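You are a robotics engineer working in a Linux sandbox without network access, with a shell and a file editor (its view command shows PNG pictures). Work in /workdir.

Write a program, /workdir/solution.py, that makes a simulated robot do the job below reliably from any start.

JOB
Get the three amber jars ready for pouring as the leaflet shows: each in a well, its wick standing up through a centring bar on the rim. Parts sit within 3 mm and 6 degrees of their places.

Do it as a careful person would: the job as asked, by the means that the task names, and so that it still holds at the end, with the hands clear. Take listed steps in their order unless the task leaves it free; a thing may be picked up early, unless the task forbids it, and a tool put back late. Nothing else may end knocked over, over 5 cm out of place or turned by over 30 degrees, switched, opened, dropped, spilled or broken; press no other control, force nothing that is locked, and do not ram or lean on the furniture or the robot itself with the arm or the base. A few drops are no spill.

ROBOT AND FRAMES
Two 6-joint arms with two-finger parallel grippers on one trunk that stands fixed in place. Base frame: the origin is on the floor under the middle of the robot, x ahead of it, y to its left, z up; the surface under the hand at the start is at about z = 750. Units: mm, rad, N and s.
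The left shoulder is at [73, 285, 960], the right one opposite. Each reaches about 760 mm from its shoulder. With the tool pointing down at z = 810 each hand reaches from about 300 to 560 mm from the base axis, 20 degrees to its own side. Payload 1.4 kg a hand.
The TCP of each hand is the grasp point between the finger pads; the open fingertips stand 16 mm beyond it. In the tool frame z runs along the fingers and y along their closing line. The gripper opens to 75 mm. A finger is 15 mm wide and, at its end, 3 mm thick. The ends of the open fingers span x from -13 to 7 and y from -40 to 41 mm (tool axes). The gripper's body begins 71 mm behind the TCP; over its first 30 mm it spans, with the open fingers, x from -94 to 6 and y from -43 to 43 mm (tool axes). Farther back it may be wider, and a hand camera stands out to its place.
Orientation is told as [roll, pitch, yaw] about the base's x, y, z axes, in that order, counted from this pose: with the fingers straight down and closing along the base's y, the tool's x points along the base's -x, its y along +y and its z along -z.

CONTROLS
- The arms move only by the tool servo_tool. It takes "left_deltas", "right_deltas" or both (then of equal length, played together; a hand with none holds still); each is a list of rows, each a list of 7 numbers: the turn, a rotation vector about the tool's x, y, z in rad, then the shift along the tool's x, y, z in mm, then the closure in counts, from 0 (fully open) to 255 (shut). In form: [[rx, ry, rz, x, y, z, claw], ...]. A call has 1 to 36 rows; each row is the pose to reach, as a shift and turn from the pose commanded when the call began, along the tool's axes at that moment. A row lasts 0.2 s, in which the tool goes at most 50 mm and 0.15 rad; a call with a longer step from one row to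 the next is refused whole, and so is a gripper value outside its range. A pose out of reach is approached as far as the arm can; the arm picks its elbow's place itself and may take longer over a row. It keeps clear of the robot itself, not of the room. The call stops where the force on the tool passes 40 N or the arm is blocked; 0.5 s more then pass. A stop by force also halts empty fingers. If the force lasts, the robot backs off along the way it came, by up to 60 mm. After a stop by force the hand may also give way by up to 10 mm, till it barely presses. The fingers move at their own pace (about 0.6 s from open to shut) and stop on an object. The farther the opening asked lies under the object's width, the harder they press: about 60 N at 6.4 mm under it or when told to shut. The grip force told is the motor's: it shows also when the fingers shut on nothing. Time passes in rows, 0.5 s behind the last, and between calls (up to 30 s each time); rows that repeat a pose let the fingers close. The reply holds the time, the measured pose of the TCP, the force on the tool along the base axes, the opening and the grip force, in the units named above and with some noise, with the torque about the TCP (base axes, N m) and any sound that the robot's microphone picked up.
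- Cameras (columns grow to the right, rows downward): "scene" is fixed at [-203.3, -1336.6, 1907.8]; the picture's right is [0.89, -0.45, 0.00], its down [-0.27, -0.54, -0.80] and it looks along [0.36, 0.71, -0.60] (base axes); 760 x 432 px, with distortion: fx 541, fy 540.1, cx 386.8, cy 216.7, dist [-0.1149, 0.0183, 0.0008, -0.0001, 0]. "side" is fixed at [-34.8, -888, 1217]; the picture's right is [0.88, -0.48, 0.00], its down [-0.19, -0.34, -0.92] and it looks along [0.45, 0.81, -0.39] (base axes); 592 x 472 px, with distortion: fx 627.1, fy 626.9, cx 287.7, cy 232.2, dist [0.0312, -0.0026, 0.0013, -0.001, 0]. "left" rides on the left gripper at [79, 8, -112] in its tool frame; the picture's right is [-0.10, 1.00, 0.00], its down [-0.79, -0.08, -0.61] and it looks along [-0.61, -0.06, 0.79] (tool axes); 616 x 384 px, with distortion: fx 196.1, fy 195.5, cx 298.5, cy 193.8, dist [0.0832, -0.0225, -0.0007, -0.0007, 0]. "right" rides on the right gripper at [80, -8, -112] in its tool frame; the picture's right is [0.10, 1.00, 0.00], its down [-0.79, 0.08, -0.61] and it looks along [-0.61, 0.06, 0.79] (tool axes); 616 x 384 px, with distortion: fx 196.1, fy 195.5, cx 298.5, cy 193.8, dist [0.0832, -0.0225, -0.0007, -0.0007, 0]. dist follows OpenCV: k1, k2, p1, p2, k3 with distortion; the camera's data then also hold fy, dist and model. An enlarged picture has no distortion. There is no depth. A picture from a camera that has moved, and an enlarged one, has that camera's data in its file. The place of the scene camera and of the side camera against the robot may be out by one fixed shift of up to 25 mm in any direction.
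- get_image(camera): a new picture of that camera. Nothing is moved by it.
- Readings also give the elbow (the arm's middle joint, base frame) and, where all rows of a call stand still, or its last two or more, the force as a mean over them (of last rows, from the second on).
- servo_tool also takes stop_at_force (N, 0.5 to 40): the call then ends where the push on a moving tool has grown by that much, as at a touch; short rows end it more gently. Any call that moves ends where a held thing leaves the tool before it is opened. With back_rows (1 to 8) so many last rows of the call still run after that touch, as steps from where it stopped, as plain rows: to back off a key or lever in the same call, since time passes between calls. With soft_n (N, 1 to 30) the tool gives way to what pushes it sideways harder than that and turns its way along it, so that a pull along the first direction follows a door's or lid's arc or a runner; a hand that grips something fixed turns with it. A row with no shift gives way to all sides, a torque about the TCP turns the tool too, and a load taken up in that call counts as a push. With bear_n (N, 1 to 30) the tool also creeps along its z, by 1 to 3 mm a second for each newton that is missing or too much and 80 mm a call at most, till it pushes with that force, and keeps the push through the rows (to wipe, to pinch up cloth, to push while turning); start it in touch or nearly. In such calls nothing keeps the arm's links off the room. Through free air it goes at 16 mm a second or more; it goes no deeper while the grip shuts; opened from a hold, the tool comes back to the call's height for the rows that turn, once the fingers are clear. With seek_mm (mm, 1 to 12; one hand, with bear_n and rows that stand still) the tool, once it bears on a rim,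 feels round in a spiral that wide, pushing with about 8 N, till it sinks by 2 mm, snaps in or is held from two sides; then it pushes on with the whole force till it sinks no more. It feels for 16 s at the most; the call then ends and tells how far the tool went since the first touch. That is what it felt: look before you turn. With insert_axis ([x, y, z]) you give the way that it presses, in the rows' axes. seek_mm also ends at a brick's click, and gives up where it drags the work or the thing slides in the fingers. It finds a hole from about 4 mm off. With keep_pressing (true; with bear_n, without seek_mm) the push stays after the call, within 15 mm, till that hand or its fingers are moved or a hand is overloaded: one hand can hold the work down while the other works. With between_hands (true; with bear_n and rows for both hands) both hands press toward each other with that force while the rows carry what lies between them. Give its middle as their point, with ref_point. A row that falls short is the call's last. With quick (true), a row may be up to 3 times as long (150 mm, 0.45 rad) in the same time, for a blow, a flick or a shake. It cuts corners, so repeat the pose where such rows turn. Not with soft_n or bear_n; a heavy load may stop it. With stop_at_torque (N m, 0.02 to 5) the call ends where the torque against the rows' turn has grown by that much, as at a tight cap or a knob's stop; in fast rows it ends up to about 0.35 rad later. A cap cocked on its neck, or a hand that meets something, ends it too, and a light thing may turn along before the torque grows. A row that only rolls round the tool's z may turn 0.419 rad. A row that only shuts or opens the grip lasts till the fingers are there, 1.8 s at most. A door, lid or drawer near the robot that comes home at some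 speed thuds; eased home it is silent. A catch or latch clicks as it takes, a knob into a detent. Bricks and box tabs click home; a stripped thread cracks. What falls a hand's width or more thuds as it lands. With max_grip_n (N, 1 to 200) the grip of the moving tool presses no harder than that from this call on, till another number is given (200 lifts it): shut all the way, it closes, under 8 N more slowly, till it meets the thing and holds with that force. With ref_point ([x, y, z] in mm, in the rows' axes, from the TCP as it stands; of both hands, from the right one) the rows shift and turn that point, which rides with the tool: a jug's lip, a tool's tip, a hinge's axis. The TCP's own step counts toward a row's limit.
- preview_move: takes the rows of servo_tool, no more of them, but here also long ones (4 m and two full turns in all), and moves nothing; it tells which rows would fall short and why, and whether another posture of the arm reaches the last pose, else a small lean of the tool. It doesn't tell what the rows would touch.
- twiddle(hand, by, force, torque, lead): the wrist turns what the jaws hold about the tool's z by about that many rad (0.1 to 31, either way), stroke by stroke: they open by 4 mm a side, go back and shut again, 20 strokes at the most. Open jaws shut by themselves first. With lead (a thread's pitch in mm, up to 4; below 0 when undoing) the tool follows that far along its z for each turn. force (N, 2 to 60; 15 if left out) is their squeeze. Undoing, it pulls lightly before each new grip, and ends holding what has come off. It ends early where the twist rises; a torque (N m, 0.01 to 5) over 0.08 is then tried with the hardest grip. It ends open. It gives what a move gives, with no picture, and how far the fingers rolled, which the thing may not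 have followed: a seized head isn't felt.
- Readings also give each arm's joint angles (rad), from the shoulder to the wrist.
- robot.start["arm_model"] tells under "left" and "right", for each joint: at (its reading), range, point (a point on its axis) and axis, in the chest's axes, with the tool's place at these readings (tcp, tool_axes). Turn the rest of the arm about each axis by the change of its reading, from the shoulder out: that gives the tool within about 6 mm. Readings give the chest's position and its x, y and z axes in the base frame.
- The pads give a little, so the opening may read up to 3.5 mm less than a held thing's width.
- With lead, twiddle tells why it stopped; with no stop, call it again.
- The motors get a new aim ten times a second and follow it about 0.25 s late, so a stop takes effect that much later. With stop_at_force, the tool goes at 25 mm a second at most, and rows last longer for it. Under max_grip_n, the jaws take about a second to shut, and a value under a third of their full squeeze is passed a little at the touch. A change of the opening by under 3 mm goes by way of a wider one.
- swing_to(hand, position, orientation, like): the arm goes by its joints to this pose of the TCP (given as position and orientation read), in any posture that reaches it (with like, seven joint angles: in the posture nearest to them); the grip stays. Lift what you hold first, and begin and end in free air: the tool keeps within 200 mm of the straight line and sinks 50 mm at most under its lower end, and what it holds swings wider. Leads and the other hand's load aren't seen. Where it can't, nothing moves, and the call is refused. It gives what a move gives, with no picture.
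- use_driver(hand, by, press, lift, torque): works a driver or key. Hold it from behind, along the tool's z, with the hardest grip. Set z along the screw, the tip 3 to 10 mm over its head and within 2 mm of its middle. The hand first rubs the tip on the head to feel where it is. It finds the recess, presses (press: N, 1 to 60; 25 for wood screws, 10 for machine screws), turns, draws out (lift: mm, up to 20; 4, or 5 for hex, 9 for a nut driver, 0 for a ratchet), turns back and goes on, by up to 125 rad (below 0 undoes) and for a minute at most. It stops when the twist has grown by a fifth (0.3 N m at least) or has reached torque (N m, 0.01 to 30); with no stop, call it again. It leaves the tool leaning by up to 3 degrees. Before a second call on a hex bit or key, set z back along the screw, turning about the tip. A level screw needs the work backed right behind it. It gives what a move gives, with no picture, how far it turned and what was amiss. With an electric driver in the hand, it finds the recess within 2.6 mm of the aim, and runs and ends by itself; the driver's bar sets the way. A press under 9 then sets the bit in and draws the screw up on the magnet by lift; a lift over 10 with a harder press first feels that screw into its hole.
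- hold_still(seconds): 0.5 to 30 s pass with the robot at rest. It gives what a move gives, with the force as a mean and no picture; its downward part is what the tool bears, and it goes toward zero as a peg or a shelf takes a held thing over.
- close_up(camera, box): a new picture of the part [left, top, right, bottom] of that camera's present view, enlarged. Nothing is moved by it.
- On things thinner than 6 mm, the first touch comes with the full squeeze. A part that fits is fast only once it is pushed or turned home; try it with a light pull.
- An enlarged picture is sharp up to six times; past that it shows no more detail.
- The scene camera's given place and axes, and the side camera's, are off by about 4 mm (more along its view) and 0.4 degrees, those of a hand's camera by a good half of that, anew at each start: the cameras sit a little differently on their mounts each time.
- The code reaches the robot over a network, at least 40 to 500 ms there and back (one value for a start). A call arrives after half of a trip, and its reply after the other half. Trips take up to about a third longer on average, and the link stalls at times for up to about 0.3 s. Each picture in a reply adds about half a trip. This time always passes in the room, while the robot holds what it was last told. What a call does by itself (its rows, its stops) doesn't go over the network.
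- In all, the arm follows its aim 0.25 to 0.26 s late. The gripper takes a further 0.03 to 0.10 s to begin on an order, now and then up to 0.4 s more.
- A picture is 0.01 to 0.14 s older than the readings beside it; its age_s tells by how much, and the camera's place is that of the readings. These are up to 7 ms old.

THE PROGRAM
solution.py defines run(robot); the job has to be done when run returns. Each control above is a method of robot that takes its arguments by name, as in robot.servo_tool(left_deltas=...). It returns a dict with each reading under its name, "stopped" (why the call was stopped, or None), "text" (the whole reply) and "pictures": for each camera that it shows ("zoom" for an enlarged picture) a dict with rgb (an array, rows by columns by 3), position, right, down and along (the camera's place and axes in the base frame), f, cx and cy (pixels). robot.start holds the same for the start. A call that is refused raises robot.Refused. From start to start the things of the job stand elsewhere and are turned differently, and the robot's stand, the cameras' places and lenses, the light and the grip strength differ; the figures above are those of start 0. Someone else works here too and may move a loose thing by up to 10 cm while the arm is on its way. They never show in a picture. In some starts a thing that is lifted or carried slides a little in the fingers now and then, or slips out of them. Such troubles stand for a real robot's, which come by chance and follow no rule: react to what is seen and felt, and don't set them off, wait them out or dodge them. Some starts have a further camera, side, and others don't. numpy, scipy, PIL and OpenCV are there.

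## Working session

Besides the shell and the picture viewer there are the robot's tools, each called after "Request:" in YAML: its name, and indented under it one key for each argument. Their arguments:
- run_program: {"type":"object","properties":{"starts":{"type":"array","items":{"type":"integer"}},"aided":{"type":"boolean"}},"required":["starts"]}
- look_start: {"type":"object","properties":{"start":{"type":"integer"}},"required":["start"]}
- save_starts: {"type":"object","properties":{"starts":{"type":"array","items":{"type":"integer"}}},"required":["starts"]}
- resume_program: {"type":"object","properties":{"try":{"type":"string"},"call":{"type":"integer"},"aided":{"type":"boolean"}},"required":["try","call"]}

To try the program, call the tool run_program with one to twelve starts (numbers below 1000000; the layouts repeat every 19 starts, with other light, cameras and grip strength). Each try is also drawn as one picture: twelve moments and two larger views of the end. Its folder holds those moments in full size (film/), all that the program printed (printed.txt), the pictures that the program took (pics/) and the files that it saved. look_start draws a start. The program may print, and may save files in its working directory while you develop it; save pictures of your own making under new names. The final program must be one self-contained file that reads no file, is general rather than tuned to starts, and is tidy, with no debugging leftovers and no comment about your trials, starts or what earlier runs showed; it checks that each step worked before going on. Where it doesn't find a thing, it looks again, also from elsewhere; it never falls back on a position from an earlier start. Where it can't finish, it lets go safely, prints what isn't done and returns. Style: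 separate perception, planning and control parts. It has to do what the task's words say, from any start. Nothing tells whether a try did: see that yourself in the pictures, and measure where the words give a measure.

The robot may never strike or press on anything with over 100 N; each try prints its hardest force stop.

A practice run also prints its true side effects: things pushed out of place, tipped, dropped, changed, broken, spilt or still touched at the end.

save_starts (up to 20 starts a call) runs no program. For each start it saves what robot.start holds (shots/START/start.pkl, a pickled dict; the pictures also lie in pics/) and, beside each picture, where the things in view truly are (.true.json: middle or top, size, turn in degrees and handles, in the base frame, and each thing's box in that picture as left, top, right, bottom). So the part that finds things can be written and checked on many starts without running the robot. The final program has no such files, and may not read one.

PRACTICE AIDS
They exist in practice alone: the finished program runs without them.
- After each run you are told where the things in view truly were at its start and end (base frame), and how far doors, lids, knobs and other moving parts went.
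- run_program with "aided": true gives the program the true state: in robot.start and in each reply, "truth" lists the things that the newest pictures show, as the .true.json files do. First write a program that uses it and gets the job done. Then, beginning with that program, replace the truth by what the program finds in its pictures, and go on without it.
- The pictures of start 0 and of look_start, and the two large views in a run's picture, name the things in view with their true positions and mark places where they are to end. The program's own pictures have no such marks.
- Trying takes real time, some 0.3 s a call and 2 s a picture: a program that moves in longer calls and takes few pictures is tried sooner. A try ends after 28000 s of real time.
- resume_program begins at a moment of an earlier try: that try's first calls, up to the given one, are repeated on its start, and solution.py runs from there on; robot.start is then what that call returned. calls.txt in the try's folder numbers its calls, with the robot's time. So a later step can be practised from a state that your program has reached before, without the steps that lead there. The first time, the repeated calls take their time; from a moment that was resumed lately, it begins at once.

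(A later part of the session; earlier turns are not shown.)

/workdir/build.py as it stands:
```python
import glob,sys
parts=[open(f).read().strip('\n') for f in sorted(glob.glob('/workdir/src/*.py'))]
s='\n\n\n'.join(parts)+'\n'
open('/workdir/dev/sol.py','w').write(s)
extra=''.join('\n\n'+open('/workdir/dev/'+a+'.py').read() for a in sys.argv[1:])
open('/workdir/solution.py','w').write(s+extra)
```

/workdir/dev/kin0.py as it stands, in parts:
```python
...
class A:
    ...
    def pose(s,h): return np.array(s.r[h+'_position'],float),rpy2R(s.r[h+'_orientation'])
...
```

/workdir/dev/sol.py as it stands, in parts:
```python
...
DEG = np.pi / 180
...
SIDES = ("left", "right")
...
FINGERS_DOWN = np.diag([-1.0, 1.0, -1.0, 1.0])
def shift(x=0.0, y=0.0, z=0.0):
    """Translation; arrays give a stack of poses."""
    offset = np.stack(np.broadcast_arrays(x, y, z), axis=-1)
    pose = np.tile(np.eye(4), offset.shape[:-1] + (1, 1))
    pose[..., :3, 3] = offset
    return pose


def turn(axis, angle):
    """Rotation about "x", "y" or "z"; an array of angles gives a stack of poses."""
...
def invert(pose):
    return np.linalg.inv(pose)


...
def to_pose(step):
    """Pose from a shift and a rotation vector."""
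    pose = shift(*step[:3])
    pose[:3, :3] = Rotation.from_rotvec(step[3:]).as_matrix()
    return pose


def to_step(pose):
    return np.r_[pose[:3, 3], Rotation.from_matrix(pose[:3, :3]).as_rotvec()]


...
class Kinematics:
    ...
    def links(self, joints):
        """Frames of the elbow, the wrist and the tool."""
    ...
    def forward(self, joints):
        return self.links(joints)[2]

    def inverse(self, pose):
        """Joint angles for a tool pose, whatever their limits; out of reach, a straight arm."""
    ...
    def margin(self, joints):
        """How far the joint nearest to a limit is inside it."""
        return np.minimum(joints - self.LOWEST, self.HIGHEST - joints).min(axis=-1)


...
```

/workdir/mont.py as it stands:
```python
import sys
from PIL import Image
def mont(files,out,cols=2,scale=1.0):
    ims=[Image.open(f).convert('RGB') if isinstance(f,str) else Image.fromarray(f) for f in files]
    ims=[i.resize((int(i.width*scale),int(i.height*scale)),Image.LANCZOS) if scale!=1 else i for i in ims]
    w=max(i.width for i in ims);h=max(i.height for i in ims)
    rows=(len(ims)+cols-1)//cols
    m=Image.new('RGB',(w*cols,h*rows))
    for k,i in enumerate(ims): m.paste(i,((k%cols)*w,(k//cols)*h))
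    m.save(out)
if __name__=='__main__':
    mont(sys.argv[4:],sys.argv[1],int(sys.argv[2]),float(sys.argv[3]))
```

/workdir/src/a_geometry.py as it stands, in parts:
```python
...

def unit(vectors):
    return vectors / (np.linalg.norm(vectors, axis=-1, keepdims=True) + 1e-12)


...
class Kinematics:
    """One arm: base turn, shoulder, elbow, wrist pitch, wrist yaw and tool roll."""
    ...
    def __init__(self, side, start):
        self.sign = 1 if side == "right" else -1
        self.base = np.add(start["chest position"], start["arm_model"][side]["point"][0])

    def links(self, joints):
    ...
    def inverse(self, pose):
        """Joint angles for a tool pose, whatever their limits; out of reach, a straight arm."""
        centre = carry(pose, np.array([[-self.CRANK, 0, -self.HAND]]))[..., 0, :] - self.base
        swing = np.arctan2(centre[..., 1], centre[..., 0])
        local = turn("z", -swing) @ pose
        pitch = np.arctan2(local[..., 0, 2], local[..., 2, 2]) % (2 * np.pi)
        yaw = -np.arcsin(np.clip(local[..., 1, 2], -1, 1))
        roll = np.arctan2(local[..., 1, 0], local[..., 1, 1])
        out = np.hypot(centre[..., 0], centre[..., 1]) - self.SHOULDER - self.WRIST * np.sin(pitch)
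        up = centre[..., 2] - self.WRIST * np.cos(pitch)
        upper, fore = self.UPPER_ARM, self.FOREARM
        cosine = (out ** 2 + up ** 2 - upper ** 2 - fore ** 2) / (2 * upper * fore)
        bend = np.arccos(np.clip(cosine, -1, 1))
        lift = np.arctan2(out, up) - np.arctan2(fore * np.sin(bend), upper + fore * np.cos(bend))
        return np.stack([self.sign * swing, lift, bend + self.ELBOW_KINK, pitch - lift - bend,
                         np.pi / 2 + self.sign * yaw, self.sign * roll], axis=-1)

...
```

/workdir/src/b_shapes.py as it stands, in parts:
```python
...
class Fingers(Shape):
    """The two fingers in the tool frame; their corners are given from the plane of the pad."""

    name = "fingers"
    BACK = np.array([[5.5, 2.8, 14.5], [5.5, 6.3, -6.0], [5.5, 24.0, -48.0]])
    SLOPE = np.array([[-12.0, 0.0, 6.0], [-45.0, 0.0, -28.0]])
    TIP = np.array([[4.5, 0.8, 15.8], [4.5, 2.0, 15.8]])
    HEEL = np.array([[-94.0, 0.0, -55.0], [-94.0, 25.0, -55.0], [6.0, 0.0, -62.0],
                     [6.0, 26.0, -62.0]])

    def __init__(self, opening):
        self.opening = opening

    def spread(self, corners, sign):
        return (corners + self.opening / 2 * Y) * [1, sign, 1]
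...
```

```bash
cd /workdir && cat runs/007_start0/solution.py && python - <<'E'
import pickle
L=pickle.load(open('runs/007_start0/log.pkl','rb'))
m=[l for l in L if l['kind']=='move'][5]
print({k:(v if k not in('truth','text') else str(v)[:900]) for k,v in m['r'].items()})
p=[l for l in L if l['kind']=='pic'][3]
print(p['tag'],{k:(str(v)[:1500] if k!='pictures' else {a:{c:d for c,d in b.items() if c!='rgb'} for a,b in v.items()}) for k,v in p['r'].items()})
E
```

```text
import numpy as np
from scipy.spatial.transform import Rotation as Rot
DOWN=np.diag([-1.,1.,-1.])
def rpy2R(o): return Rot.from_euler('xyz',o).as_matrix()@DOWN
def Rx(a): c,s=np.cos(a),np.sin(a); return np.array([[1,0,0],[0,c,-s],[0,s,c]])
def Ry(a): c,s=np.cos(a),np.sin(a); return np.array([[c,0,s],[0,1,0],[-s,0,c]])
def Rz(a): c,s=np.cos(a),np.sin(a); return np.array([[c,-s,0],[s,c,0],[0,0,1]])
P0=np.array([20,264,252.24,0.2402,73.9,166.6,44.,0.])
def q6(r,h):
    q=np.array(r[h+'_joint angles'])[[0,1,3,4,5,6]]
    return q
def fk(q,h,P=P0):
    s=1 if h=='right' else -1
    R=Rz(s*q[0]); p=np.array([60,-300.*s,960])+R@[P[0],0,0]
    p=p+R@Ry(q[1])@[0,0,P[1]]+R@Ry(q[1]+q[2]-P[3])@[0,0,P[2]]
    R=R@Ry(q[1]+q[2]+q[3]); p=p+R@[0,0,P[4]]
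    R=R@Rx(s*(q[4]-np.pi/2))@Rz(s*q[5])
    return p+R@[P[6],P[7]*s,P[5]],R
def ik(p,R,h,P=P0):
    s=1 if h=='right' else -1
    w=p-R@[P[6],P[7]*s,P[5]]-[60,-300.*s,960]
    a=np.arctan2(w[1],w[0]); M=Rz(a).T@R
    b=np.arctan2(M[0,2],M[2,2])%(2*np.pi); c=-np.arcsin(M[1,2]); e=np.arctan2(M[1,0],M[1,1])
    r=np.hypot(w[0],w[1])-P[0]-P[4]*np.sin(b); z=w[2]-P[4]*np.cos(b)
    el=np.arccos((r*r+z*z-P[1]**2-P[2]**2)/(2*P[1]*P[2]))
    sh=np.arctan2(r,z)-np.arctan2(P[2]*np.sin(el),P[1]+P[2]*np.cos(el))
    return np.array([s*a,sh,el+P[3],b-sh-el-P[3],np.pi/2+s*c,s*e])
import numpy as np, pickle
from scipy.spatial.transform import Rotation as Rot
DOWN=np.diag([-1.,1.,-1.])
def rpy2R(o): return Rot.from_euler('xyz',o).as_matrix()@DOWN
def toolR(yaw,lean=0,roll=0):
    return Rot.from_euler('xyz',[roll,-lean,yaw]).as_matrix()@DOWN
class A:
    def __init__(s,robot):
        s.robot=robot; s.r=robot.start; s.log=[]; s.txt=[]
        s.cmd={h:s.pose(h) for h in('left','right')}; s.claw={'left':0,'right':0}
    def pose(s,h): return np.array(s.r[h+'_position'],float),rpy2R(s.r[h+'_orientation'])
    def go(s,h,p,R,claw=None,step=30,hold=0,**kw):
        p0,R0=s.cmd[h]; p=np.array(p,float)
        if claw is not None: s.claw[h]=claw
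        d=R0.T@(p-p0); w=Rot.from_matrix(R0.T@R).as_rotvec()
        n=max(1,int(np.ceil(max(np.linalg.norm(d)/step,np.linalg.norm(w)/0.12))))
        rows=[[*map(float,w*k/n),*map(float,d*k/n),s.claw[h]] for k in list(range(1,n+1))+[n]*hold]
        s.r=s.robot.servo_tool(**{h+'_deltas':rows},**kw); s.cmd[h]=(p,R)
        s.rep(h); return s.r
    def rep(s,h):
        p,R=s.cmd[h]
        pm,Rm=s.pose(h)
        s.txt.append(' '.join(map(str,(h[0],'t',s.r['t'],'cmd',p.round(1),'err',(pm-p).round(1),np.degrees(Rot.from_matrix(Rm@R.T).as_rotvec()).round(1),'F',s.r[h+'_contact_force'],'op',s.r[h+'_opening'],s.r['stopped']))))
        s.log.append(dict(kind='move',h=h,cmd=(p,R),r={k:v for k,v in s.r.items() if k!='pictures'}))
    def pic(s,c,box=None,tag=''):
        r=s.robot.get_image(camera=c) if box is None else s.robot.close_up(camera=c,box=box)
        s.log.append(dict(kind='pic',c=c,box=box,r=r,tag=tag,last={k:v for k,v in s.r.items() if k!='pictures'})); return r
    def save(s): open('log.txt','w').write('\n'.join(s.txt)); pickle.dump(s.log,open('log.pkl','wb'))
    def rows(a,h,Q,**kw):
        p0,R0=a.cmd[h]; rows=[]
        for q in Q:
            p,R=fk(q,h); rows.append([*map(float,Rot.from_matrix(R0.T@R).as_rotvec()),*map(float,R0.T@(p-p0)),a.claw[h]])
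        a.r=a.robot.servo_tool(**{h+'_deltas':rows},**kw); a.cmd[h]=(p,R); a.rep(h)
    def goq(a,h,q,hold=0,n=None):
        q0=ik(*a.cmd[h],h); n=min(34,n or int(np.ceil(np.abs(q-q0).sum()/0.13))+1)
        a.rows(h,[q0+(q-q0)*k/n for k in list(range(1,n+1))+[n]*hold])
B=np.array([4.7,14,9,8,7.3,7.3])*1e-3
def run(robot):
    a=A(robot)
    try: run2(robot,a)
    finally: a.save()
def run2(robot,a):
    d=np.radians; T=robot.start['truth']; up=np.array([0,0,1.])
    def settle(h,p,R):
        q=ik(p,R,h); q0=ik(*a.cmd[h],h)
        if np.abs(q-q0).sum()>.02: a.go(h,p,R,step=12)
        a.rows(h,[q+B*m*(-1)**i for i,m in enumerate(np.linspace(1.3,.4,8)) for _ in(0,1)]+[q])
    for h in('left','right'):
        a.pic(h,[150,100,450,287],'fingers')
    park={'left':ik(np.array([280,330,980.]),toolR(0),'left'),'right':ik(np.array([280,-400,980.]),toolR(0),'right')}
    for h in park: a.goq(h,park[h])
    for name,h,z,claw,lean,F in(('amber votive jar','left',798,0,20,30),('waxed votive wick','right',830,130,20,60),('teal centring bar','right',767,100,20,200)):
        b=np.array([60,300 if h=='left' else -300]); best=None
        for t in T:
            if t['name']!=name: continue
            v=np.array(t['centre'][:2])-b; yaw=np.arctan2(v[1],v[0])
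            if 'bar' in name: yaw+=(d(t['yaw'])-yaw+np.pi/2)%np.pi-np.pi/2
            c=abs(np.linalg.norm(v)-(400 if 'wick' not in name else 300))
            if best is None or c<best[0]: best=(c,np.array([*t['centre'][:2],z]),yaw)
        _,p,yaw=best; R=toolR(yaw,d(lean)); f=np.array([np.cos(yaw),np.sin(yaw),0]); a.claw[h]=claw; k=name.split()[-1]
        a.goq(h,ik(p+up*130-30*f,R,h))
        settle(h,p+up*70-20*f,R); a.pic(h,None,k+'full'); a.pic(h,[180,40,420,190],k+'look')
        settle(h,p+up*25,R); settle(h,p,R); a.pic(h,[180,60,420,210],k+'at')
        a.go(h,*a.cmd[h],claw=255,hold=3,max_grip_n=F); a.pic(h,[180,60,420,210],k+'shut')
        settle(h,p+up*40,R); a.pic(h,[180,60,420,210],k+'held')
        settle(h,p+up*5,R); settle(h,p,R); a.go(h,*a.cmd[h],claw=claw,hold=2); a.go(h,p+up*50,R,step=12); a.go(h,p+up*130-30*f,R)
        a.goq(h,park[h])
    a.pic('scene',None,'scene')
{'stopped': None, 'text': "t: 19.6\nleft_position: [481.7, 160.4, 824.3]\nleft_orientation: [0.003, -0.341, -0.319]\nleft_contact_force: [-3.1, 1.9, 0.0]\nleft_wrist_torque: [0.04, -0.01, -0.02]\nleft_opening: 74.9\nleft_grasp_force: 0.0\nleft_joint angles: [0.321, 0.637, 0.0, 1.611, 0.553, 1.574, 0.002]\nleft_elbow: [228.0, 243.9, 1171.9]\nright_position: [281.2, -398.8, 980.1]\nright_orientation: [0.0, 0.007, 0.002]\nright_contact_force: [1.7, -1.5, 1.1]\nright_wrist_torque: [0.0, 0.03, -0.07]\nright_opening: 74.9\nright_grasp_force: 0.0\nright_joint angles: [-0.354, 0.045, 0.0, 1.78, 1.321, 1.574, -0.356]\nright_elbow: [90.0, -311.0, 1224.0]\nleft joints allow a turn about the tool's z of: [2.094, -2.094]\nchest position: [0.0, 0.1, 959.9]\nchest axes: [[1.0, 0.0, 0.0], [0.0, 1.0, 0.0], [0.0, 0.0, 1.0]]", 't': 19.6, 'left_position': [481.7, 160.4, 824.3], 'left_orientation': [0.003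, -0.341, -0.319], 'left_contact_force': [-3.1, 1.9, 0.0], 'left_wrist_torque': [0.04, -0.01, -0.02], 'left_opening': 74.9, 'left_grasp_force': 0.0, 'left_joint angles': [0.321, 0.637, 0.0, 1.611, 0.553, 1.574, 0.002], 'left_elbow': [228.0, 243.9, 1171.9], 'right_position': [281.2, -398.8, 980.1], 'right_orientation': [0.0, 0.007, 0.002], 'right_contact_force': [1.7, -1.5, 1.1], 'right_wrist_torque': [0.0, 0.03, -0.07], 'right_opening': 74.9, 'right_grasp_force': 0.0, 'right_joint angles': [-0.354, 0.045, 0.0, 1.78, 1.321, 1.574, -0.356], 'right_elbow': [90.0, -311.0, 1224.0], "left joints allow a turn about the tool's z of": [2.094, -2.094], 'chest position': [0.0, 0.1, 959.9], 'chest axes': [[1.0, 0.0, 0.0], [0.0, 1.0, 0.0], [0.0, 0.0, 1.0]], 'truth': "[{'name': 'amber votive jar', 'centre': [487.0, 158.0, 779.0], 'size': [52.0, 52.0, 58.0], 'yaw': 60.0, 'tilt': 0, 'foot_top_z': [750.0, 808.0]}, {'name': 'waxed votive wick', 'centre': [298.0, -349.0, 797.0], 'size': [20.0, 20.0, 83.0], 'yaw': -70.0, 'tilt': 0, 'foot_top_z': [756.0, 839.0]}, {'name': 'teal centring bar', 'centre': [288.0, -217.0, 756.0], 'size': [72.0, 22.0, 12.0], 'yaw': 103.0, 'tilt': 0, 'foot_top_z': [750.0, 762.0]}, {'name': 'amber votive jar', 'centre': [324.0, 129.0, 779.0], 'size': [52.0, 52.0, 58.0], 'yaw': 97.0, 'tilt': 0, 'foot_top_z': [750.0, 808.0]}, {'name': 'waxed votive wick', 'centre': [355.0, -329.0, 797.0], 'size': [20.0, 20.0, 83.0], 'yaw': -70.0, 'tilt': 0, 'foot_top_z': [756.0, 839.0]}, {'name': 'teal centring bar', 'centre': [561.0, -119.0, 756.0], 'size': [72.0, 22.0, 12.0], 'yaw': 56.0, 'tilt': 0, 'foot_top_z': [750.0, 762.0]}, {'name': 'amber vo"}
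jarlook {'stopped': 'None', 'text': '2.64 times; it has an f, cx and cy of its own', '2.64 times; it has an f, cx and cy of its own': '', 'truth': "[{'name': 'amber votive jar', 'centre': [487.0, 158.0, 779.0], 'size': [52.0, 52.0, 58.0], 'yaw': 60.0, 'tilt': 0, 'foot_top_z': [750.0, 808.0]}, {'name': 'waxed votive wick', 'centre': [298.0, -349.0, 797.0], 'size': [20.0, 20.0, 83.0], 'yaw': -70.0, 'tilt': 0, 'foot_top_z': [756.0, 839.0]}, {'name': 'teal centring bar', 'centre': [288.0, -217.0, 756.0], 'size': [72.0, 22.0, 12.0], 'yaw': 103.0, 'tilt': 0, 'foot_top_z': [750.0, 762.0]}, {'name': 'amber votive jar', 'centre': [324.0, 129.0, 779.0], 'size': [52.0, 52.0, 58.0], 'yaw': 97.0, 'tilt': 0, 'foot_top_z': [750.0, 808.0]}, {'name': 'waxed votive wick', 'centre': [355.0, -329.0, 797.0], 'size': [20.0, 20.0, 83.0], 'yaw': -70.0, 'tilt': 0, 'foot_top_z': [756.0, 839.0]}, {'name': 'teal centring bar', 'centre': [561.0, -119.0, 756.0], 'size': [72.0, 22.0, 12.0], 'yaw': 56.0, 'tilt': 0, 'foot_top_z': [750.0, 762.0]}, {'name': 'amber votive jar', 'centre': [576.0, 215.0, 779.0], 'size': [52.0, 52.0, 58.0], 'yaw': -39.0, 'tilt': 0, 'foot_top_z': [750.0, 808.0]}, {'name': 'waxed votive wick', 'centre': [411.0, -308.0, 797.0], 'size': [20.0, 20.0, 83.0], 'yaw': -70.0, 'tilt': 0, 'foot_top_z': [756.0, 839.0]}, {'name': 'teal centring bar', 'centre': [461.0, -478.0, 756.0], 'size': [72.0, 22.0, 12.0], 'yaw': -15.0, 'tilt': 0, 'foot_top_z': [750.0, 762.0]}, {'name': 'wick stand', 'centre': [355.0, -329.0, 755.0], 'size': [40.0, 170.0, 10.0], 'yaw': -70.0, 'tilt': 0, 'foot_top_z': [750.0, 760.0]}, {'name': 'cooling plate', 'centre'", 'pictures': {'zoom': {'position': array([362. , 208.4, 943.1]), 'right': array([0.3982, 0.9166, 0.0347]), 'down': array([ 0.485 , -0.2425,  0.8402]),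 'along': array([ 0.7786, -0.3178, -0.5411]), 'f': 516.8, 'cx': 303.8, 'cy': 392.4, 'age_s': 0.038}}}
```

```bash
cd /workdir && python - <<'E'
import pickle
from mont import mont
L=pickle.load(open('runs/007_start10/log.pkl','rb'))
ims=[];
for l in L:
    if l['kind']=='pic' and l['tag'][-4:] in('full','look','held','arat','ckat'):
        p=list(l['r']['pictures'].values())[0];ims.append(p['rgb']);print(l['tag'],l['box'],p['rgb'].shape,p['f'])
mont(ims,'pics/a.png',4,0.7)
E
```

```text
jarfull None (384, 616, 3) 196.1
jarlook [180, 40, 420, 190] (385, 616, 3) 516.8
jarat [180, 60, 420, 210] (385, 616, 3) 516.9
jarheld [180, 60, 420, 210] (385, 616, 3) 516.9
wickfull None (384, 616, 3) 196.1
wicklook [180, 40, 420, 190] (385, 616, 3) 516.8
wickat [180, 60, 420, 210] (385, 616, 3) 516.9
wickheld [180, 60, 420, 210] (385, 616, 3) 516.9
barfull None (384, 616, 3) 196.1
barlook [180, 40, 420, 190] (385, 616, 3) 516.8
barat [180, 60, 420, 210] (385, 616, 3) 516.9
barheld [180, 60, 420, 210] (385, 616, 3) 516.9
```

View /workdir/pics/a.png

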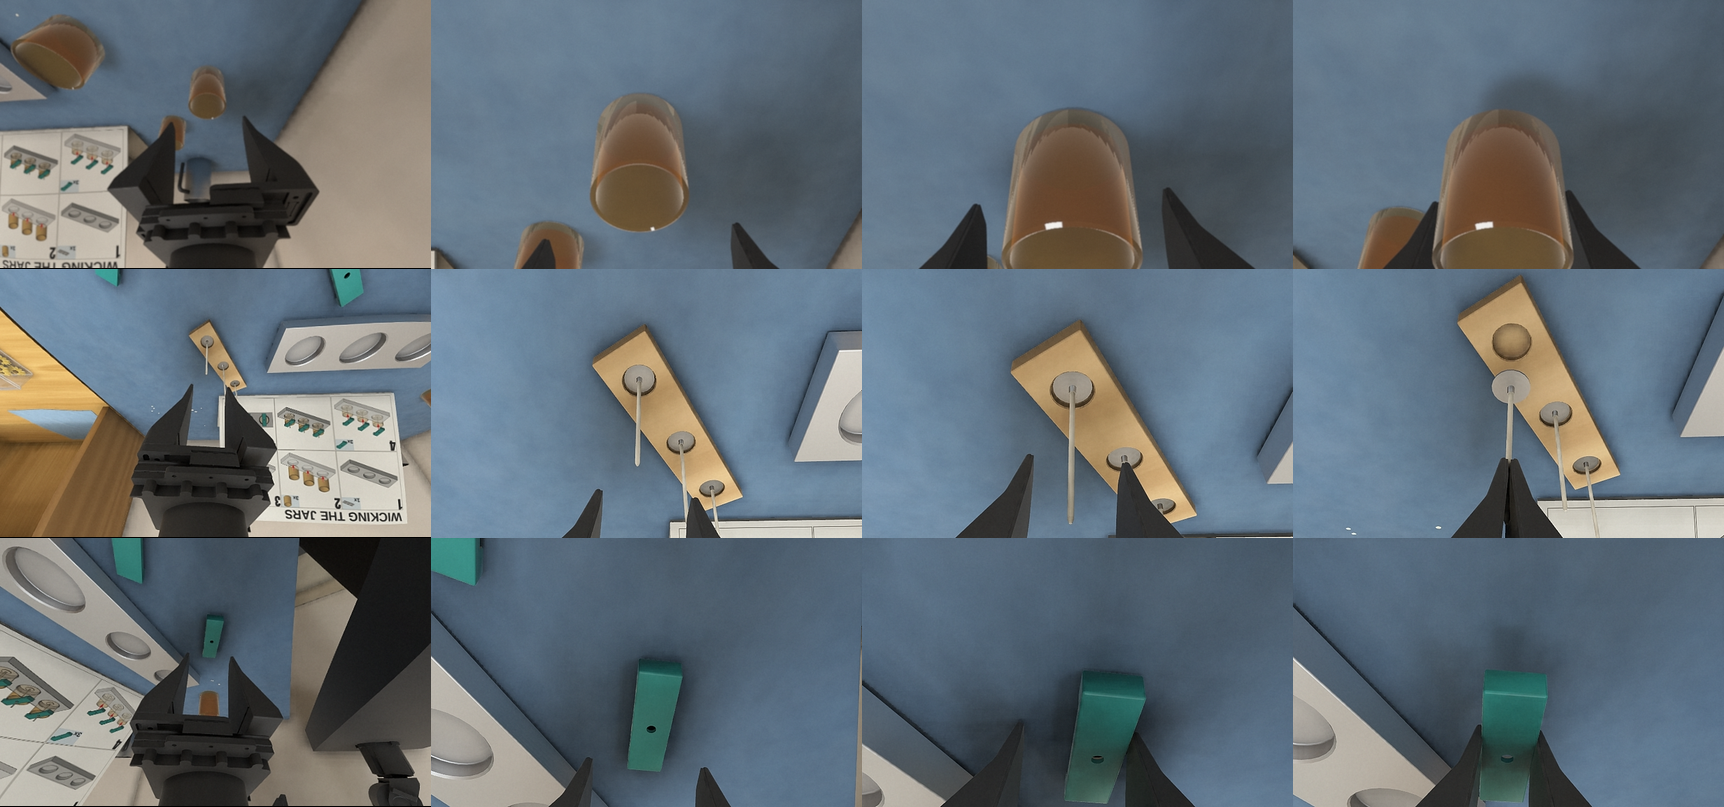

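```bash
cd /workdir && python - <<'E'
import re
p='src/a_geometry.py';s=open(p).read()
s=s.replace('''        self.base = np.add(start["chest position"], start["arm_model"][side]["point"][0])
''','''        upright, shoulder = start["arm_model"][side]["point"][:2]
        self.base = np.add(start["chest position"], [upright[0], upright[1], shoulder[2]])
''')
s=s.replace('''        """Joint angles for a tool pose, whatever their limits; out of reach, a straight arm."""''','''        """Joint angles for a tool pose; out of reach, the elbow is at its limit."""''')
s=s.replace("bend = np.arccos(np.clip(cosine, -1, 1))","bend = np.maximum(np.arccos(np.clip(cosine, -1, 1)), self.LOWEST[2] - self.ELBOW_KINK)")
s=s.replace('''def unit(vectors):''','''def adjoint(pose):
    """Matrix that takes a small step in a frame to the same step in the frame's parent."""
    rotation = pose[:3, :3]
    return np.block([[rotation, np.cross(pose[:3, 3], rotation.T).T], [0 * rotation, rotation]])


def unit(vectors):''')
open(p,'w').write(s)
p='src/b_shapes.py';s=open(p).read()
s=s.replace("[[5.5, 2.8, 14.5], [5.5, 6.3, -6.0], [5.5, 24.0, -48.0]]","[[5.5, 2.7, 14.5], [5.5, 7.5, -11.9], [5.5, 22.66, -48.0]]")
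s=s.replace("[[-12.0, 0.0, 6.0], [-45.0, 0.0, -28.0]]","[[-14.66, 0.0, 6.0], [-37.2, 0.0, -28.0]]")
s=s.replace("[[4.5, 0.8, 15.8], [4.5, 2.0, 15.8]]","[[4.5, 0.8, 16.5], [4.5, 2.0, 16.5]]")
open(p,'w').write(s)
E
python build.py; cat dev/fing.py | head -50; cat dev/show.py; python - <<'E'
import pickle,sys,numpy as np
sys.path.insert(0,'dev')
from sol import *
d=pickle.load(open('shots/3/start.pkl','rb'))
print(d['arm_model']['left']['point'],d['arm_model']['left']['range'],d['chest position'])
for s in range(19):
    d=pickle.load(open(f'shots/{s}/start.pkl','rb'));print(s,Kinematics('left',d).base,Kinematics('right',d).base,d['chest axes'][0])
# does the arm creep between a call's end and the picture?
for r in ('007_start10','007_start2'):
  L=pickle.load(open(f'runs/{r}/log.pkl','rb'));o={'left':[],'right':[]}
  for l in L:
    if l['kind']=='pic' and l['c'] in o:
        h=l['c'];p=list(l['r']['pictures'].values())[0];R=Rotation.from_euler('xyz',l['last'][h+'_orientation']).as_matrix()@np.diag([-1,1,-1])
        o[h].append(np.r_[R.T@(p['position']-l['last'][h+'_position']),1e3*Rotation.from_matrix(R.T@np.c_[p['right'],p['down'],p['along']]).as_rotvec()])
  for h in o: print(h,np.mean(o[h],0).round(2),np.std(o[h],0).round(2))
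E
```

```text
from sol import *
import pickle,glob,sys
from scipy.optimize import least_squares
sys.path.append('..');from mont import mont
np.set_printoptions(suppress=True,linewidth=160,precision=2)
M={'right':to_pose([79.6,-7.75,-111.7,-0.5338,-0.4835,1.4153]),'left':to_pose([79.6,7.75,-111.7,-0.4962,-0.5469,1.6017])}
V=[]
for s in range(19):
    d=pickle.load(open(f'../shots/{s}/start.pkl','rb'))
    for h in SIDES: V.append(((s,h),View(h,d['pictures'][h]),d[h+'_opening']))
for f in sorted(glob.glob('../runs/007*')):
    for l in pickle.load(open(f+'/log.pkl','rb')):
        if l.get('tag') in('fingers','wickat','barat'):
            h=l['c'];V.append(((int(f.split('start')[1]),h),View(h,l['r']['pictures']['zoom']),l['last'][h+'_opening']))
C=np.diag([2,2,2,.012,.012,.012])**2
nohid=lambda p:np.zeros(len(p),bool)
def setg(g):
    Fingers.BACK=np.array([[5.5,g[0],14.5],[5.5,g[1],g[2]],[5.5,g[3],-48.]]);Fingers.SLOPE=np.array([[g[4],0,6],[g[5],0,-28.]]);Fingers.TIP=np.array([[4.5,.8,g[6]],[4.5,2,g[6]]])
g=np.array([2.8,6.3,-6,24,-12,-45,15.8]);g0=g.copy()
keys=sorted({k for k,_,_ in V})
for it in range(4):
    setg(g);rows=[];sup=[];ims=[]
    for k,v,op in V:
        T=invert(M[k[1]]);F=EdgeFitter(v,Fingers(op),T,C,nohid);f=F.fit();sup.append(f.support)
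        e,px,n,mo=F._contour(f.step);off,ok=F._nearest_edges(px,n,e.tints,4.);tg=px+off[:,None]*n
        T1=T@to_pose(f.step);eye=invert(T1)[:3,3];E0=Fingers(op).edges(eye).points;idx=[np.argmin(np.linalg.norm(E0-p,axis=1)) for p in e.points]
        m=to_step(invert(M[k[1]])@invert(T1))
        def r(m,g): 
            setg(g);return ((v.project(carry(invert(M[k[1]]@to_pose(m)),Fingers(op).edges(eye).points[idx]))-tg)*n).sum(1)
        r0=r(m,g);J=np.zeros((len(r0),7+6*len(keys)));j=7+6*keys.index(k)
        for i in range(7): J[:,i]=(r(m,g+1e-5*np.eye(7)[i])-r0)/1e-5
        for i in range(6): J[:,j+i]=(r(m+1e-5*np.eye(6)[i],g)-r0)/1e-5
        w=ok/(1+(r0/1.2)**2)
        rows.append((J*w[:,None],(J[:,j:j+6]@m-r0)*w))
        if it==3 and v.focal>300 and len(ims)<6:
            im=v.rgb.astype(np.uint8)
            for b in Fingers(op).blocks(): v.cover(carry(T1,b))
            im[v.free<.5,2]+=50
            for u in px: cv2.circle(im,(round(u[0]),round(u[1])),0,(255,0,0),-1)
            ims.append(im)
    A=np.vstack([a for a,b in rows]);b=np.concatenate([b for a,b in rows]);W=np.r_[np.ones(7)*.01,np.tile(1/np.array([1.5,1.5,2,.004,.004,.004])**2,len(keys))]
    x=np.linalg.solve(A.T@A+np.diag(W),A.T@b);g=g+x[:7];m=x[7:].reshape(-1,6)*[1,1,1,57,57,57]
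    print(g,'mount',m.mean(0),m.std(0),'support',np.min(sup),np.median(sup))
mont(ims,'../pics/a.png',3,.9)
import pickle,sys,glob
sys.path.append('/workdir');from mont import mont
ims=[]
for f in sorted(glob.glob(sys.argv[2])):
    L=pickle.load(open(f+'/log.pkl','rb'))
    ims.append([list(l['r']['pictures'].values())[0]['rgb'][:,158:458] for l in L if l['kind']=='pic' and l['tag'] in sys.argv[3:]])
mont([r[j] for j in range(len(ims[0])) for r in ims],sys.argv[1],len(ims))
[[60.0, 300.0, -40.9], [74.4, 286.1, 0.0], [74.4, 286.1, 0.0], [128.3, 234.1, 253.1], [309.7, 58.9, 253.3], [338.5, 31.1, 179.6], [310.5, 58.5, 144.0]] [[-2.58309, 3.01942], [-1.53589, 2.05949], [0.0, 0.0], [0.03491, 3.05433], [-1.53589, 1.53589], [0.03491, 3.10669], [-2.05949, 2.05949]] [-0.0, 0.0, 959.9]
0 [ 60.  300.1 959.9] [  60.  -299.9  959.9] [1.0, -0.0004, 0.0]
1 [ 60.  299.9 960.1] [  60.  -300.1  960.1] [1.0, -0.0004, 0.0]
2 [ 60.  300.  960.1] [  60.  -300.   960.1] [1.0, -0.0004, 0.0]
3 [ 60.  300.  959.9] [  60.  -300.   959.9] [1.0, -0.0004, 0.0]
4 [ 60.  299.9 960. ] [  60.  -300.1  960. ] [1.0, -0.0004, 0.0]
5 [ 60.1 300.2 960. ] [  60.1 -299.8  960. ] [1.0, -0.0004, 0.0]
6 [ 60.2 299.9 960.1] [  60.2 -300.1  960.1] [1.0, -0.0004, 0.0]
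7 [ 59.9 299.9 959.9] [  59.9 -300.1  959.9] [1.0, -0.0004, 0.0]
8 [ 60.1 300.1 960.1] [  60.1 -299.9  960.1] [1.0, 0.0002, 0.0]
9 [ 60.1 300.1 959.9] [  60.1 -299.9  959.9] [1.0, -0.0004, 0.0]
10 [ 59.8 300.  959.8] [  59.8 -300.   959.8] [1.0, -0.0004, 0.0]
11 [ 60.1 300.  959.9] [  60.1 -300.   959.9] [1.0, -0.0004, 0.0]
12 [ 60.  299.9 960.1] [  60.  -300.1  960.1] [1.0, -0.0004, 0.0]
13 [ 60.  300.  959.9] [  60.  -300.   959.9] [1.0, -0.0004, 0.0]
14 [ 60.  299.9 959.9] [  60.  -300.1  959.9] [1.0, -0.0004, 0.0]
15 [ 60.  299.8 960. ] [  60.  -300.2  960. ] [1.0, -0.0004, 0.0]
16 [ 59.9 299.9 959.9] [  59.9 -300.1  959.9] [1.0, -0.0004, 0.0]
17 [ 60.  299.9 960.1] [  60.  -300.1  960.1] [1.0, -0.0004, 0.0]
18 [ 59.9 299.9 960. ] [  59.9 -300.1  960. ] [1.0, -0.0004, 0.0]
left [  79.89    7.44 -111.63 -495.97 -547.94 1601.72] [0.18 0.24 0.1  0.62 0.66 0.52]
right [  79.67   -7.04 -112.06 -533.7  -483.72 1415.83] [0.54 0.1  0.21 0.39 1.01 0.79]
left [  80.02    7.58 -111.64 -496.4  -546.04 1601.76] [0.13 0.27 0.13 0.82 0.81 1.03]
right [  79.77   -6.92 -112.02 -533.7  -483.06 1415.59] [0.44 0.17 0.21 0.68 0.58 0.42]
```

```bash
cd /workdir && python - <<'E'
import pickle,glob
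seen=set()
for f in sorted(glob.glob('runs/*/log.pkl')):
    for l in pickle.load(open(f,'rb')):
        r=l['r']
        ks=[k for k in r if not k.startswith(('left_','right_','chest')) and k not in('t','text','truth','pictures','stopped') and 'times' not in k]
        for k in ks+[str(r['stopped'])]:
            if k[:30] not in seen: seen.add(k[:30]);print(f[5:15],k,'|',r.get(k))
E
grep -n "swing_to" -B2 -A3 runs/00[2-6]*/solution.py | cut -c1-260 | head -30; cat runs/007_start10/printed.txt | head; head -8 runs/007_start10/calls.txt | cut -c1-200
```

```text
003_start0 left joints allow a turn about the tool's z of | [2.094, -2.094]
003_start0 None | None
003_start0 right joints allow a turn about the tool's z of | [1.745, -2.443]
003_start0 taken | 
003_start0 right hand out of reach, approached as far as the arm can | row 6 (row 6: joint 4 at its end (1 is at the shoulder); short by 7.0 mm and 0.017 rad)
runs/005_start0/solution.py-93-    a.go(h,[420,-150,900],toolR(0,d(15)))
runs/005_start0/solution.py-94-    p=np.array([420,-130,860.]);R=toolR(0,d(15))
runs/005_start0/solution.py:95:    a.r=robot.swing_to(hand=h,position=list(p),orientation=[0,-d(15),0]);a.cmd[h]=(p,R);a.rep(h)
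runs/005_start0/solution.py-96-    qc=ik(p,R,h); B=np.array([4.7,14,9,8,7.3,7.3])*1e-3
runs/005_start0/solution.py-97-    for mode in range(6):
runs/005_start0/solution.py-98-        for k in range(14):
--
runs/006_start0/solution.py-97-    a.go(h,[420,-150,900],toolR(0,d(15)))
runs/006_start0/solution.py-98-    p=np.array([420,-130,860.]);R=toolR(0,d(15))
runs/006_start0/solution.py:99:    a.r=robot.swing_to(hand=h,position=list(p),orientation=[0,-d(15),0]);a.cmd[h]=(p,R);a.rep(h)
runs/006_start0/solution.py-100-    qc=ik(p,R,h); B=np.array([4.7,14,9,8,7.3,7.3])*1e-3
runs/006_start0/solution.py-101-    for mode in range(6):
runs/006_start0/solution.py-102-        for k in range(14):
1 0.2 s close_up
2 0.5 s close_up
3 5.2 s servo_tool
4 8.5 s servo_tool
5 11.2 s servo_tool
6 13.1 s servo_tool
7 17.3 s servo_tool
8 17.5 s get_image
```

```bash
cd /workdir && cat > src/e_belief.py <<'E'
# ======================================================================================
# Perception: one Kalman filter for the arms, their cameras and the parts
# ======================================================================================


def spreads(level, height, tipping, turning):
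    """Standard deviations of a pose: two in mm and two in degrees."""
    return np.array([level, level, height, tipping * DEG, tipping * DEG, turning * DEG])


class Belief:
    """The joint uncertainty of all frames; each of them owns some slots of the error state."""

    PICTURE_JITTER = spreads(0.1, 0.1, 0.1, 0.1)

    def __init__(self):
        self.covariance = np.zeros((0, 0))
        self.frames = []

    def enrol(self, frame, deviations):
        first = len(self.covariance)
        self.covariance = block_diag(self.covariance, np.diag(np.square(deviations)))
        self.frames.append(frame)
        return slice(first, len(self.covariance))

    def relation(self, frame, camera):
        """Slopes and covariance of the error of a frame as a camera sees it, in its own axes."""
        slopes = adjoint(invert(frame.pose)) @ (frame.slopes() - camera.slopes())
        return slopes, slopes @ self.covariance @ slopes.T + np.diag(self.PICTURE_JITTER ** 2)

    def absorb(self, frame, camera, step, covariance):
        """Shares out what a camera has learnt about a frame among all frames."""
        slopes, expected = self.relation(frame, camera)
        gain = self.covariance @ slopes.T @ invert(expected)
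        self.covariance -= gain @ (expected - covariance) @ gain.T
        self.covariance = (self.covariance + self.covariance.T) / 2
        for member in self.frames:
            member.correct(gain[member.slots] @ step)

    def sight(self, frame, camera, pose, deviations):
        """Takes in a rough pose at which a camera has found a frame."""
        expected = self.relation(frame, camera)[1]
        gain = expected @ invert(expected + np.diag(deviations ** 2))
        step = gain @ to_step(invert(frame.pose) @ pose)
        self.absorb(frame, camera, step, expected - gain @ expected)


class Frame:
    """An uncertain pose that rides on a parent frame, or rests in the room if there is none."""

    def __init__(self, belief, parent, local, deviations):
        self.belief, self.parent, self.local = belief, parent, local
        self.slots = belief.enrol(self, deviations)

    @property
    def pose(self):
        return self.parent.pose @ self.local if self.parent else self.local

    def slopes(self):
        """The frame's motion in the base frame per unit of each error."""
        slopes = self.parent.slopes() if self.parent else np.zeros((6, len(self.belief.covariance)))
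        slopes[:, self.slots] += adjoint(self.pose)
        return slopes

    def correct(self, error):
        self.local = self.local @ to_pose(error)

    def loosen(self, deviations, pivot=np.eye(4)):
        """Allows for unseen motion along and about the axes of a pivot in this frame."""
        root = adjoint(pivot) * deviations
        self.belief.covariance[self.slots, self.slots] += root @ root.T

    def attach(self, parent, local, deviations, pivot=np.eye(4)):
        self.parent, self.local = parent, local
        self.belief.covariance[self.slots] = self.belief.covariance[:, self.slots] = 0
        self.loosen(deviations, pivot)


class Hand:
    """The true tool frame: the read joint angles with a shifted base, offsets and play."""

    MOUNTS = {"left": to_pose([79.6, 7.75, -111.7, -0.4962, -0.5469, 1.6017]),
              "right": to_pose([79.6, -7.75, -111.7, -0.5338, -0.4835, 1.4153])}
    MOUNT_ERROR = spreads(1.5, 3.0, 0.25, 0.25)
    OFFSETS = np.array([3.0, 3.0, 3.0, 0.015, 0.02, 0.025, 0.035, 0.035, 0.04])
    DRIFT_PER_ROOT_RAD = np.array([1.2, 1.2, 1.2, 0.002, 0.003, 0.004, 0.004, 0.003, 0.003])
    PLAY = np.array([1.2, 0.6, 0.6, 1.0, 1.5, 2.0]) * 1e-3

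    def __init__(self, belief, side, start):
        self.belief, self.side = belief, side
        self.kinematics = Kinematics(side, start)
        self.errors = np.zeros(15)
        self.slots = belief.enrol(self, np.r_[self.OFFSETS, self.PLAY])
        self.camera = Frame(belief, self, self.MOUNTS[side], self.MOUNT_ERROR)
        self.joints, self.opening = self._readings(start)

    def _readings(self, reply):
        read = shift(*reply[self.side + "_position"])
        read[:3, :3] = Rotation.from_euler("xyz", reply[self.side + "_orientation"]).as_matrix()
        return self.kinematics.inverse(read @ FINGERS_DOWN), reply[self.side + "_opening"]

    def feel(self, reply):
        """Takes in the readings after a move, which lets the errors drift and frees the play."""
        before = self.joints
        self.joints, self.opening = self._readings(reply)
        drift = self.DRIFT_PER_ROOT_RAD * np.sqrt(np.linalg.norm(self.joints - before))
        play = slice(self.slots.stop - 6, self.slots.stop)
        self.errors[9:] = self.belief.covariance[play] = self.belief.covariance[:, play] = 0
        self.belief.covariance[self.slots, self.slots] += np.diag(np.r_[drift, self.PLAY] ** 2)

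    def _pose_with(self, errors):
        return shift(*errors[:3]) @ self.kinematics.forward(self.joints + errors[3:9] + errors[9:])

    @property
    def pose(self):
        return self._pose_with(self.errors)

    def joints_for(self, pose):
        """The joint readings at which the tool truly has a pose."""
        return self.kinematics.inverse(shift(*-self.errors[:3]) @ pose) - self.errors[3:9]

    def links_at(self, joints):
        """The true frames of elbow, wrist and tool at some joint readings."""
        return [shift(*self.errors[:3]) @ link
                for link in self.kinematics.links(joints + self.errors[3:9])]

    def slopes(self):
        slopes = np.zeros((6, len(self.belief.covariance)))
        back = invert(self.pose)
        slopes[:, self.slots] = np.transpose([to_step(self._pose_with(self.errors + nudge) @ back)
                                              for nudge in 1e-6 * np.eye(15)]) / 1e-6
        return slopes

    def correct(self, error):
        self.errors += error
E
cat > dev/survey.py <<'E'
import pickle
def run(robot):
    L=[dict(kind='start',r=robot.start)];b=Belief();H={s:Hand(b,s,robot.start) for s in SIDES}
    def pose(h,head,r,z,lean):
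        k=H[h].kinematics
        return shift(k.base[0],k.base[1],z)@turn('z',k.sign*head*DEG)@shift(x=r)@turn('y',-lean*DEG)@FINGERS_DOWN
    P={'left':[(-5,240,990,0),(35,260,1000,12),(30,390,990,25),(0,390,990,25)],'right':[(-22,240,990,0),(35,260,1000,12),(30,390,990,25),(-5,390,990,25)]}
    cmd={};last={}
    for h in ('right','left'):
        T=pose(h,*P[h][0]);q=H[h].kinematics.inverse(T);cmd[h]=q
        r=robot.swing_to(hand=h,position=T[:3,3].tolist(),orientation=Rotation.from_matrix((T@FINGERS_DOWN)[:3,:3]).as_euler('xyz').tolist(),like=np.insert(q,2,0).tolist());L.append(dict(kind='move',h=h,r=r,cmd=q))
    for h in SIDES:
        k=H[h].kinematics
        L.append(dict(kind='pic',c=h,tag='fingers',r=robot.close_up(camera=h,box=[150,100,450,287])))
        for i,p in enumerate(P[h]+P[h][:1]):
            if i:
                q=k.inverse(pose(h,*p));n=int(np.abs(q-cmd[h]).sum()/.13)+2
                S=[to_step(invert(k.forward(cmd[h]))@T) for T in k.forward(np.linspace(cmd[h],q,n)[1:])]
                r=robot.servo_tool(**{h+'_deltas':[[*map(float,s[3:]),*map(float,s[:3]),0] for s in S]});cmd[h]=q;L.append(dict(kind='move',h=h,r=r,cmd=q))
                if r['stopped'] or 'short' in r['text']: print(r['text'])
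            if i<4: L.append(dict(kind='pic',c=h,tag='survey',r=robot.get_image(camera=h)))
    L.append(dict(kind='pic',c='scene',tag='scene',r=robot.get_image(camera='scene')))
    pickle.dump(L,open('log.pkl','wb'))
E
python build.py survey && python - <<'E'
import pickle,sys,numpy as np
sys.path.insert(0,'dev')
from sol import *
d=pickle.load(open('shots/3/start.pkl','rb'))
b=Belief();h=Hand(b,'left',d);print(h.joints.round(4),d['left_joint angles']);k=h.kinematics
for head,r,z,lean in [(-5,240,990,0),(35,260,1000,12),(30,390,990,25)]:
    q=k.inverse(shift(k.base[0],k.base[1],z)@turn('z',k.sign*head*DEG)@shift(x=r)@turn('y',-lean*DEG)@FINGERS_DOWN);print(q.round(2),k.margin(q))
T=to_pose([1,2,3,.3,.2,.1]);s=np.array([1,2,3,1,.5,2])*1e-6;print(to_step(T@to_pose(s)@invert(T))*1e6,adjoint(T)@s*1e6)
E
```

```text
[0.7679 0.2889 1.5199 1.5664 1.577  0.7609] [0.768, 0.288, 0.0, 1.522, 1.325, 1.578, 0.761]
[-0.09  0.04  1.74  1.6   1.57 -0.  ] -0.12802075593498885
[ 0.61 -0.07  1.8   1.45  1.57 -0.  ] 0.02477995571583569
[ 0.52  0.21  1.56  1.17  1.57 -0.  ] 0.3010296585159056
[5.04578756 3.42154435 0.54557006 1.36165806 0.03629496 1.84243589] [5.04578968 3.42153923 0.5455686  1.36165806 0.03629496 1.84243589]
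```

```bash
cd /workdir && python - <<'E'
p='src/a_geometry.py';s=open(p).read()
s=s.replace('''        return np.stack([self.sign * swing, lift, bend + self.ELBOW_KINK, pitch - lift - bend,
''','''        elbow = bend + self.ELBOW_KINK
        return np.stack([self.sign * swing, lift, elbow, pitch - lift - elbow,
''')
open(p,'w').write(s)
E
python build.py survey && python - <<'E'
import pickle,sys,numpy as np
sys.path.insert(0,'dev')
from sol import *
d=pickle.load(open('shots/3/start.pkl','rb'))
for s in SIDES:
    b=Belief();h=Hand(b,s,d);print(h.joints.round(4),d[s+'_joint angles']);k=h.kinematics
    q=np.random.uniform(k.LOWEST,k.HIGHEST,(1000,6));q[:,1]=q[:,1]*.4+.2;e=np.abs(k.inverse(k.forward(q))-q).max(1);print(np.mean(e<1e-6))
E
```

```text
[0.7679 0.2889 1.5199 1.3262 1.577  0.7609] [0.768, 0.288, 0.0, 1.522, 1.325, 1.578, 0.761]
0.982
[-0.7458  0.0642  1.6514  1.4174  1.5832 -0.7419] [-0.745, 0.065, 0.0, 1.653, 1.415, 1.583, -0.742]
0.981
```

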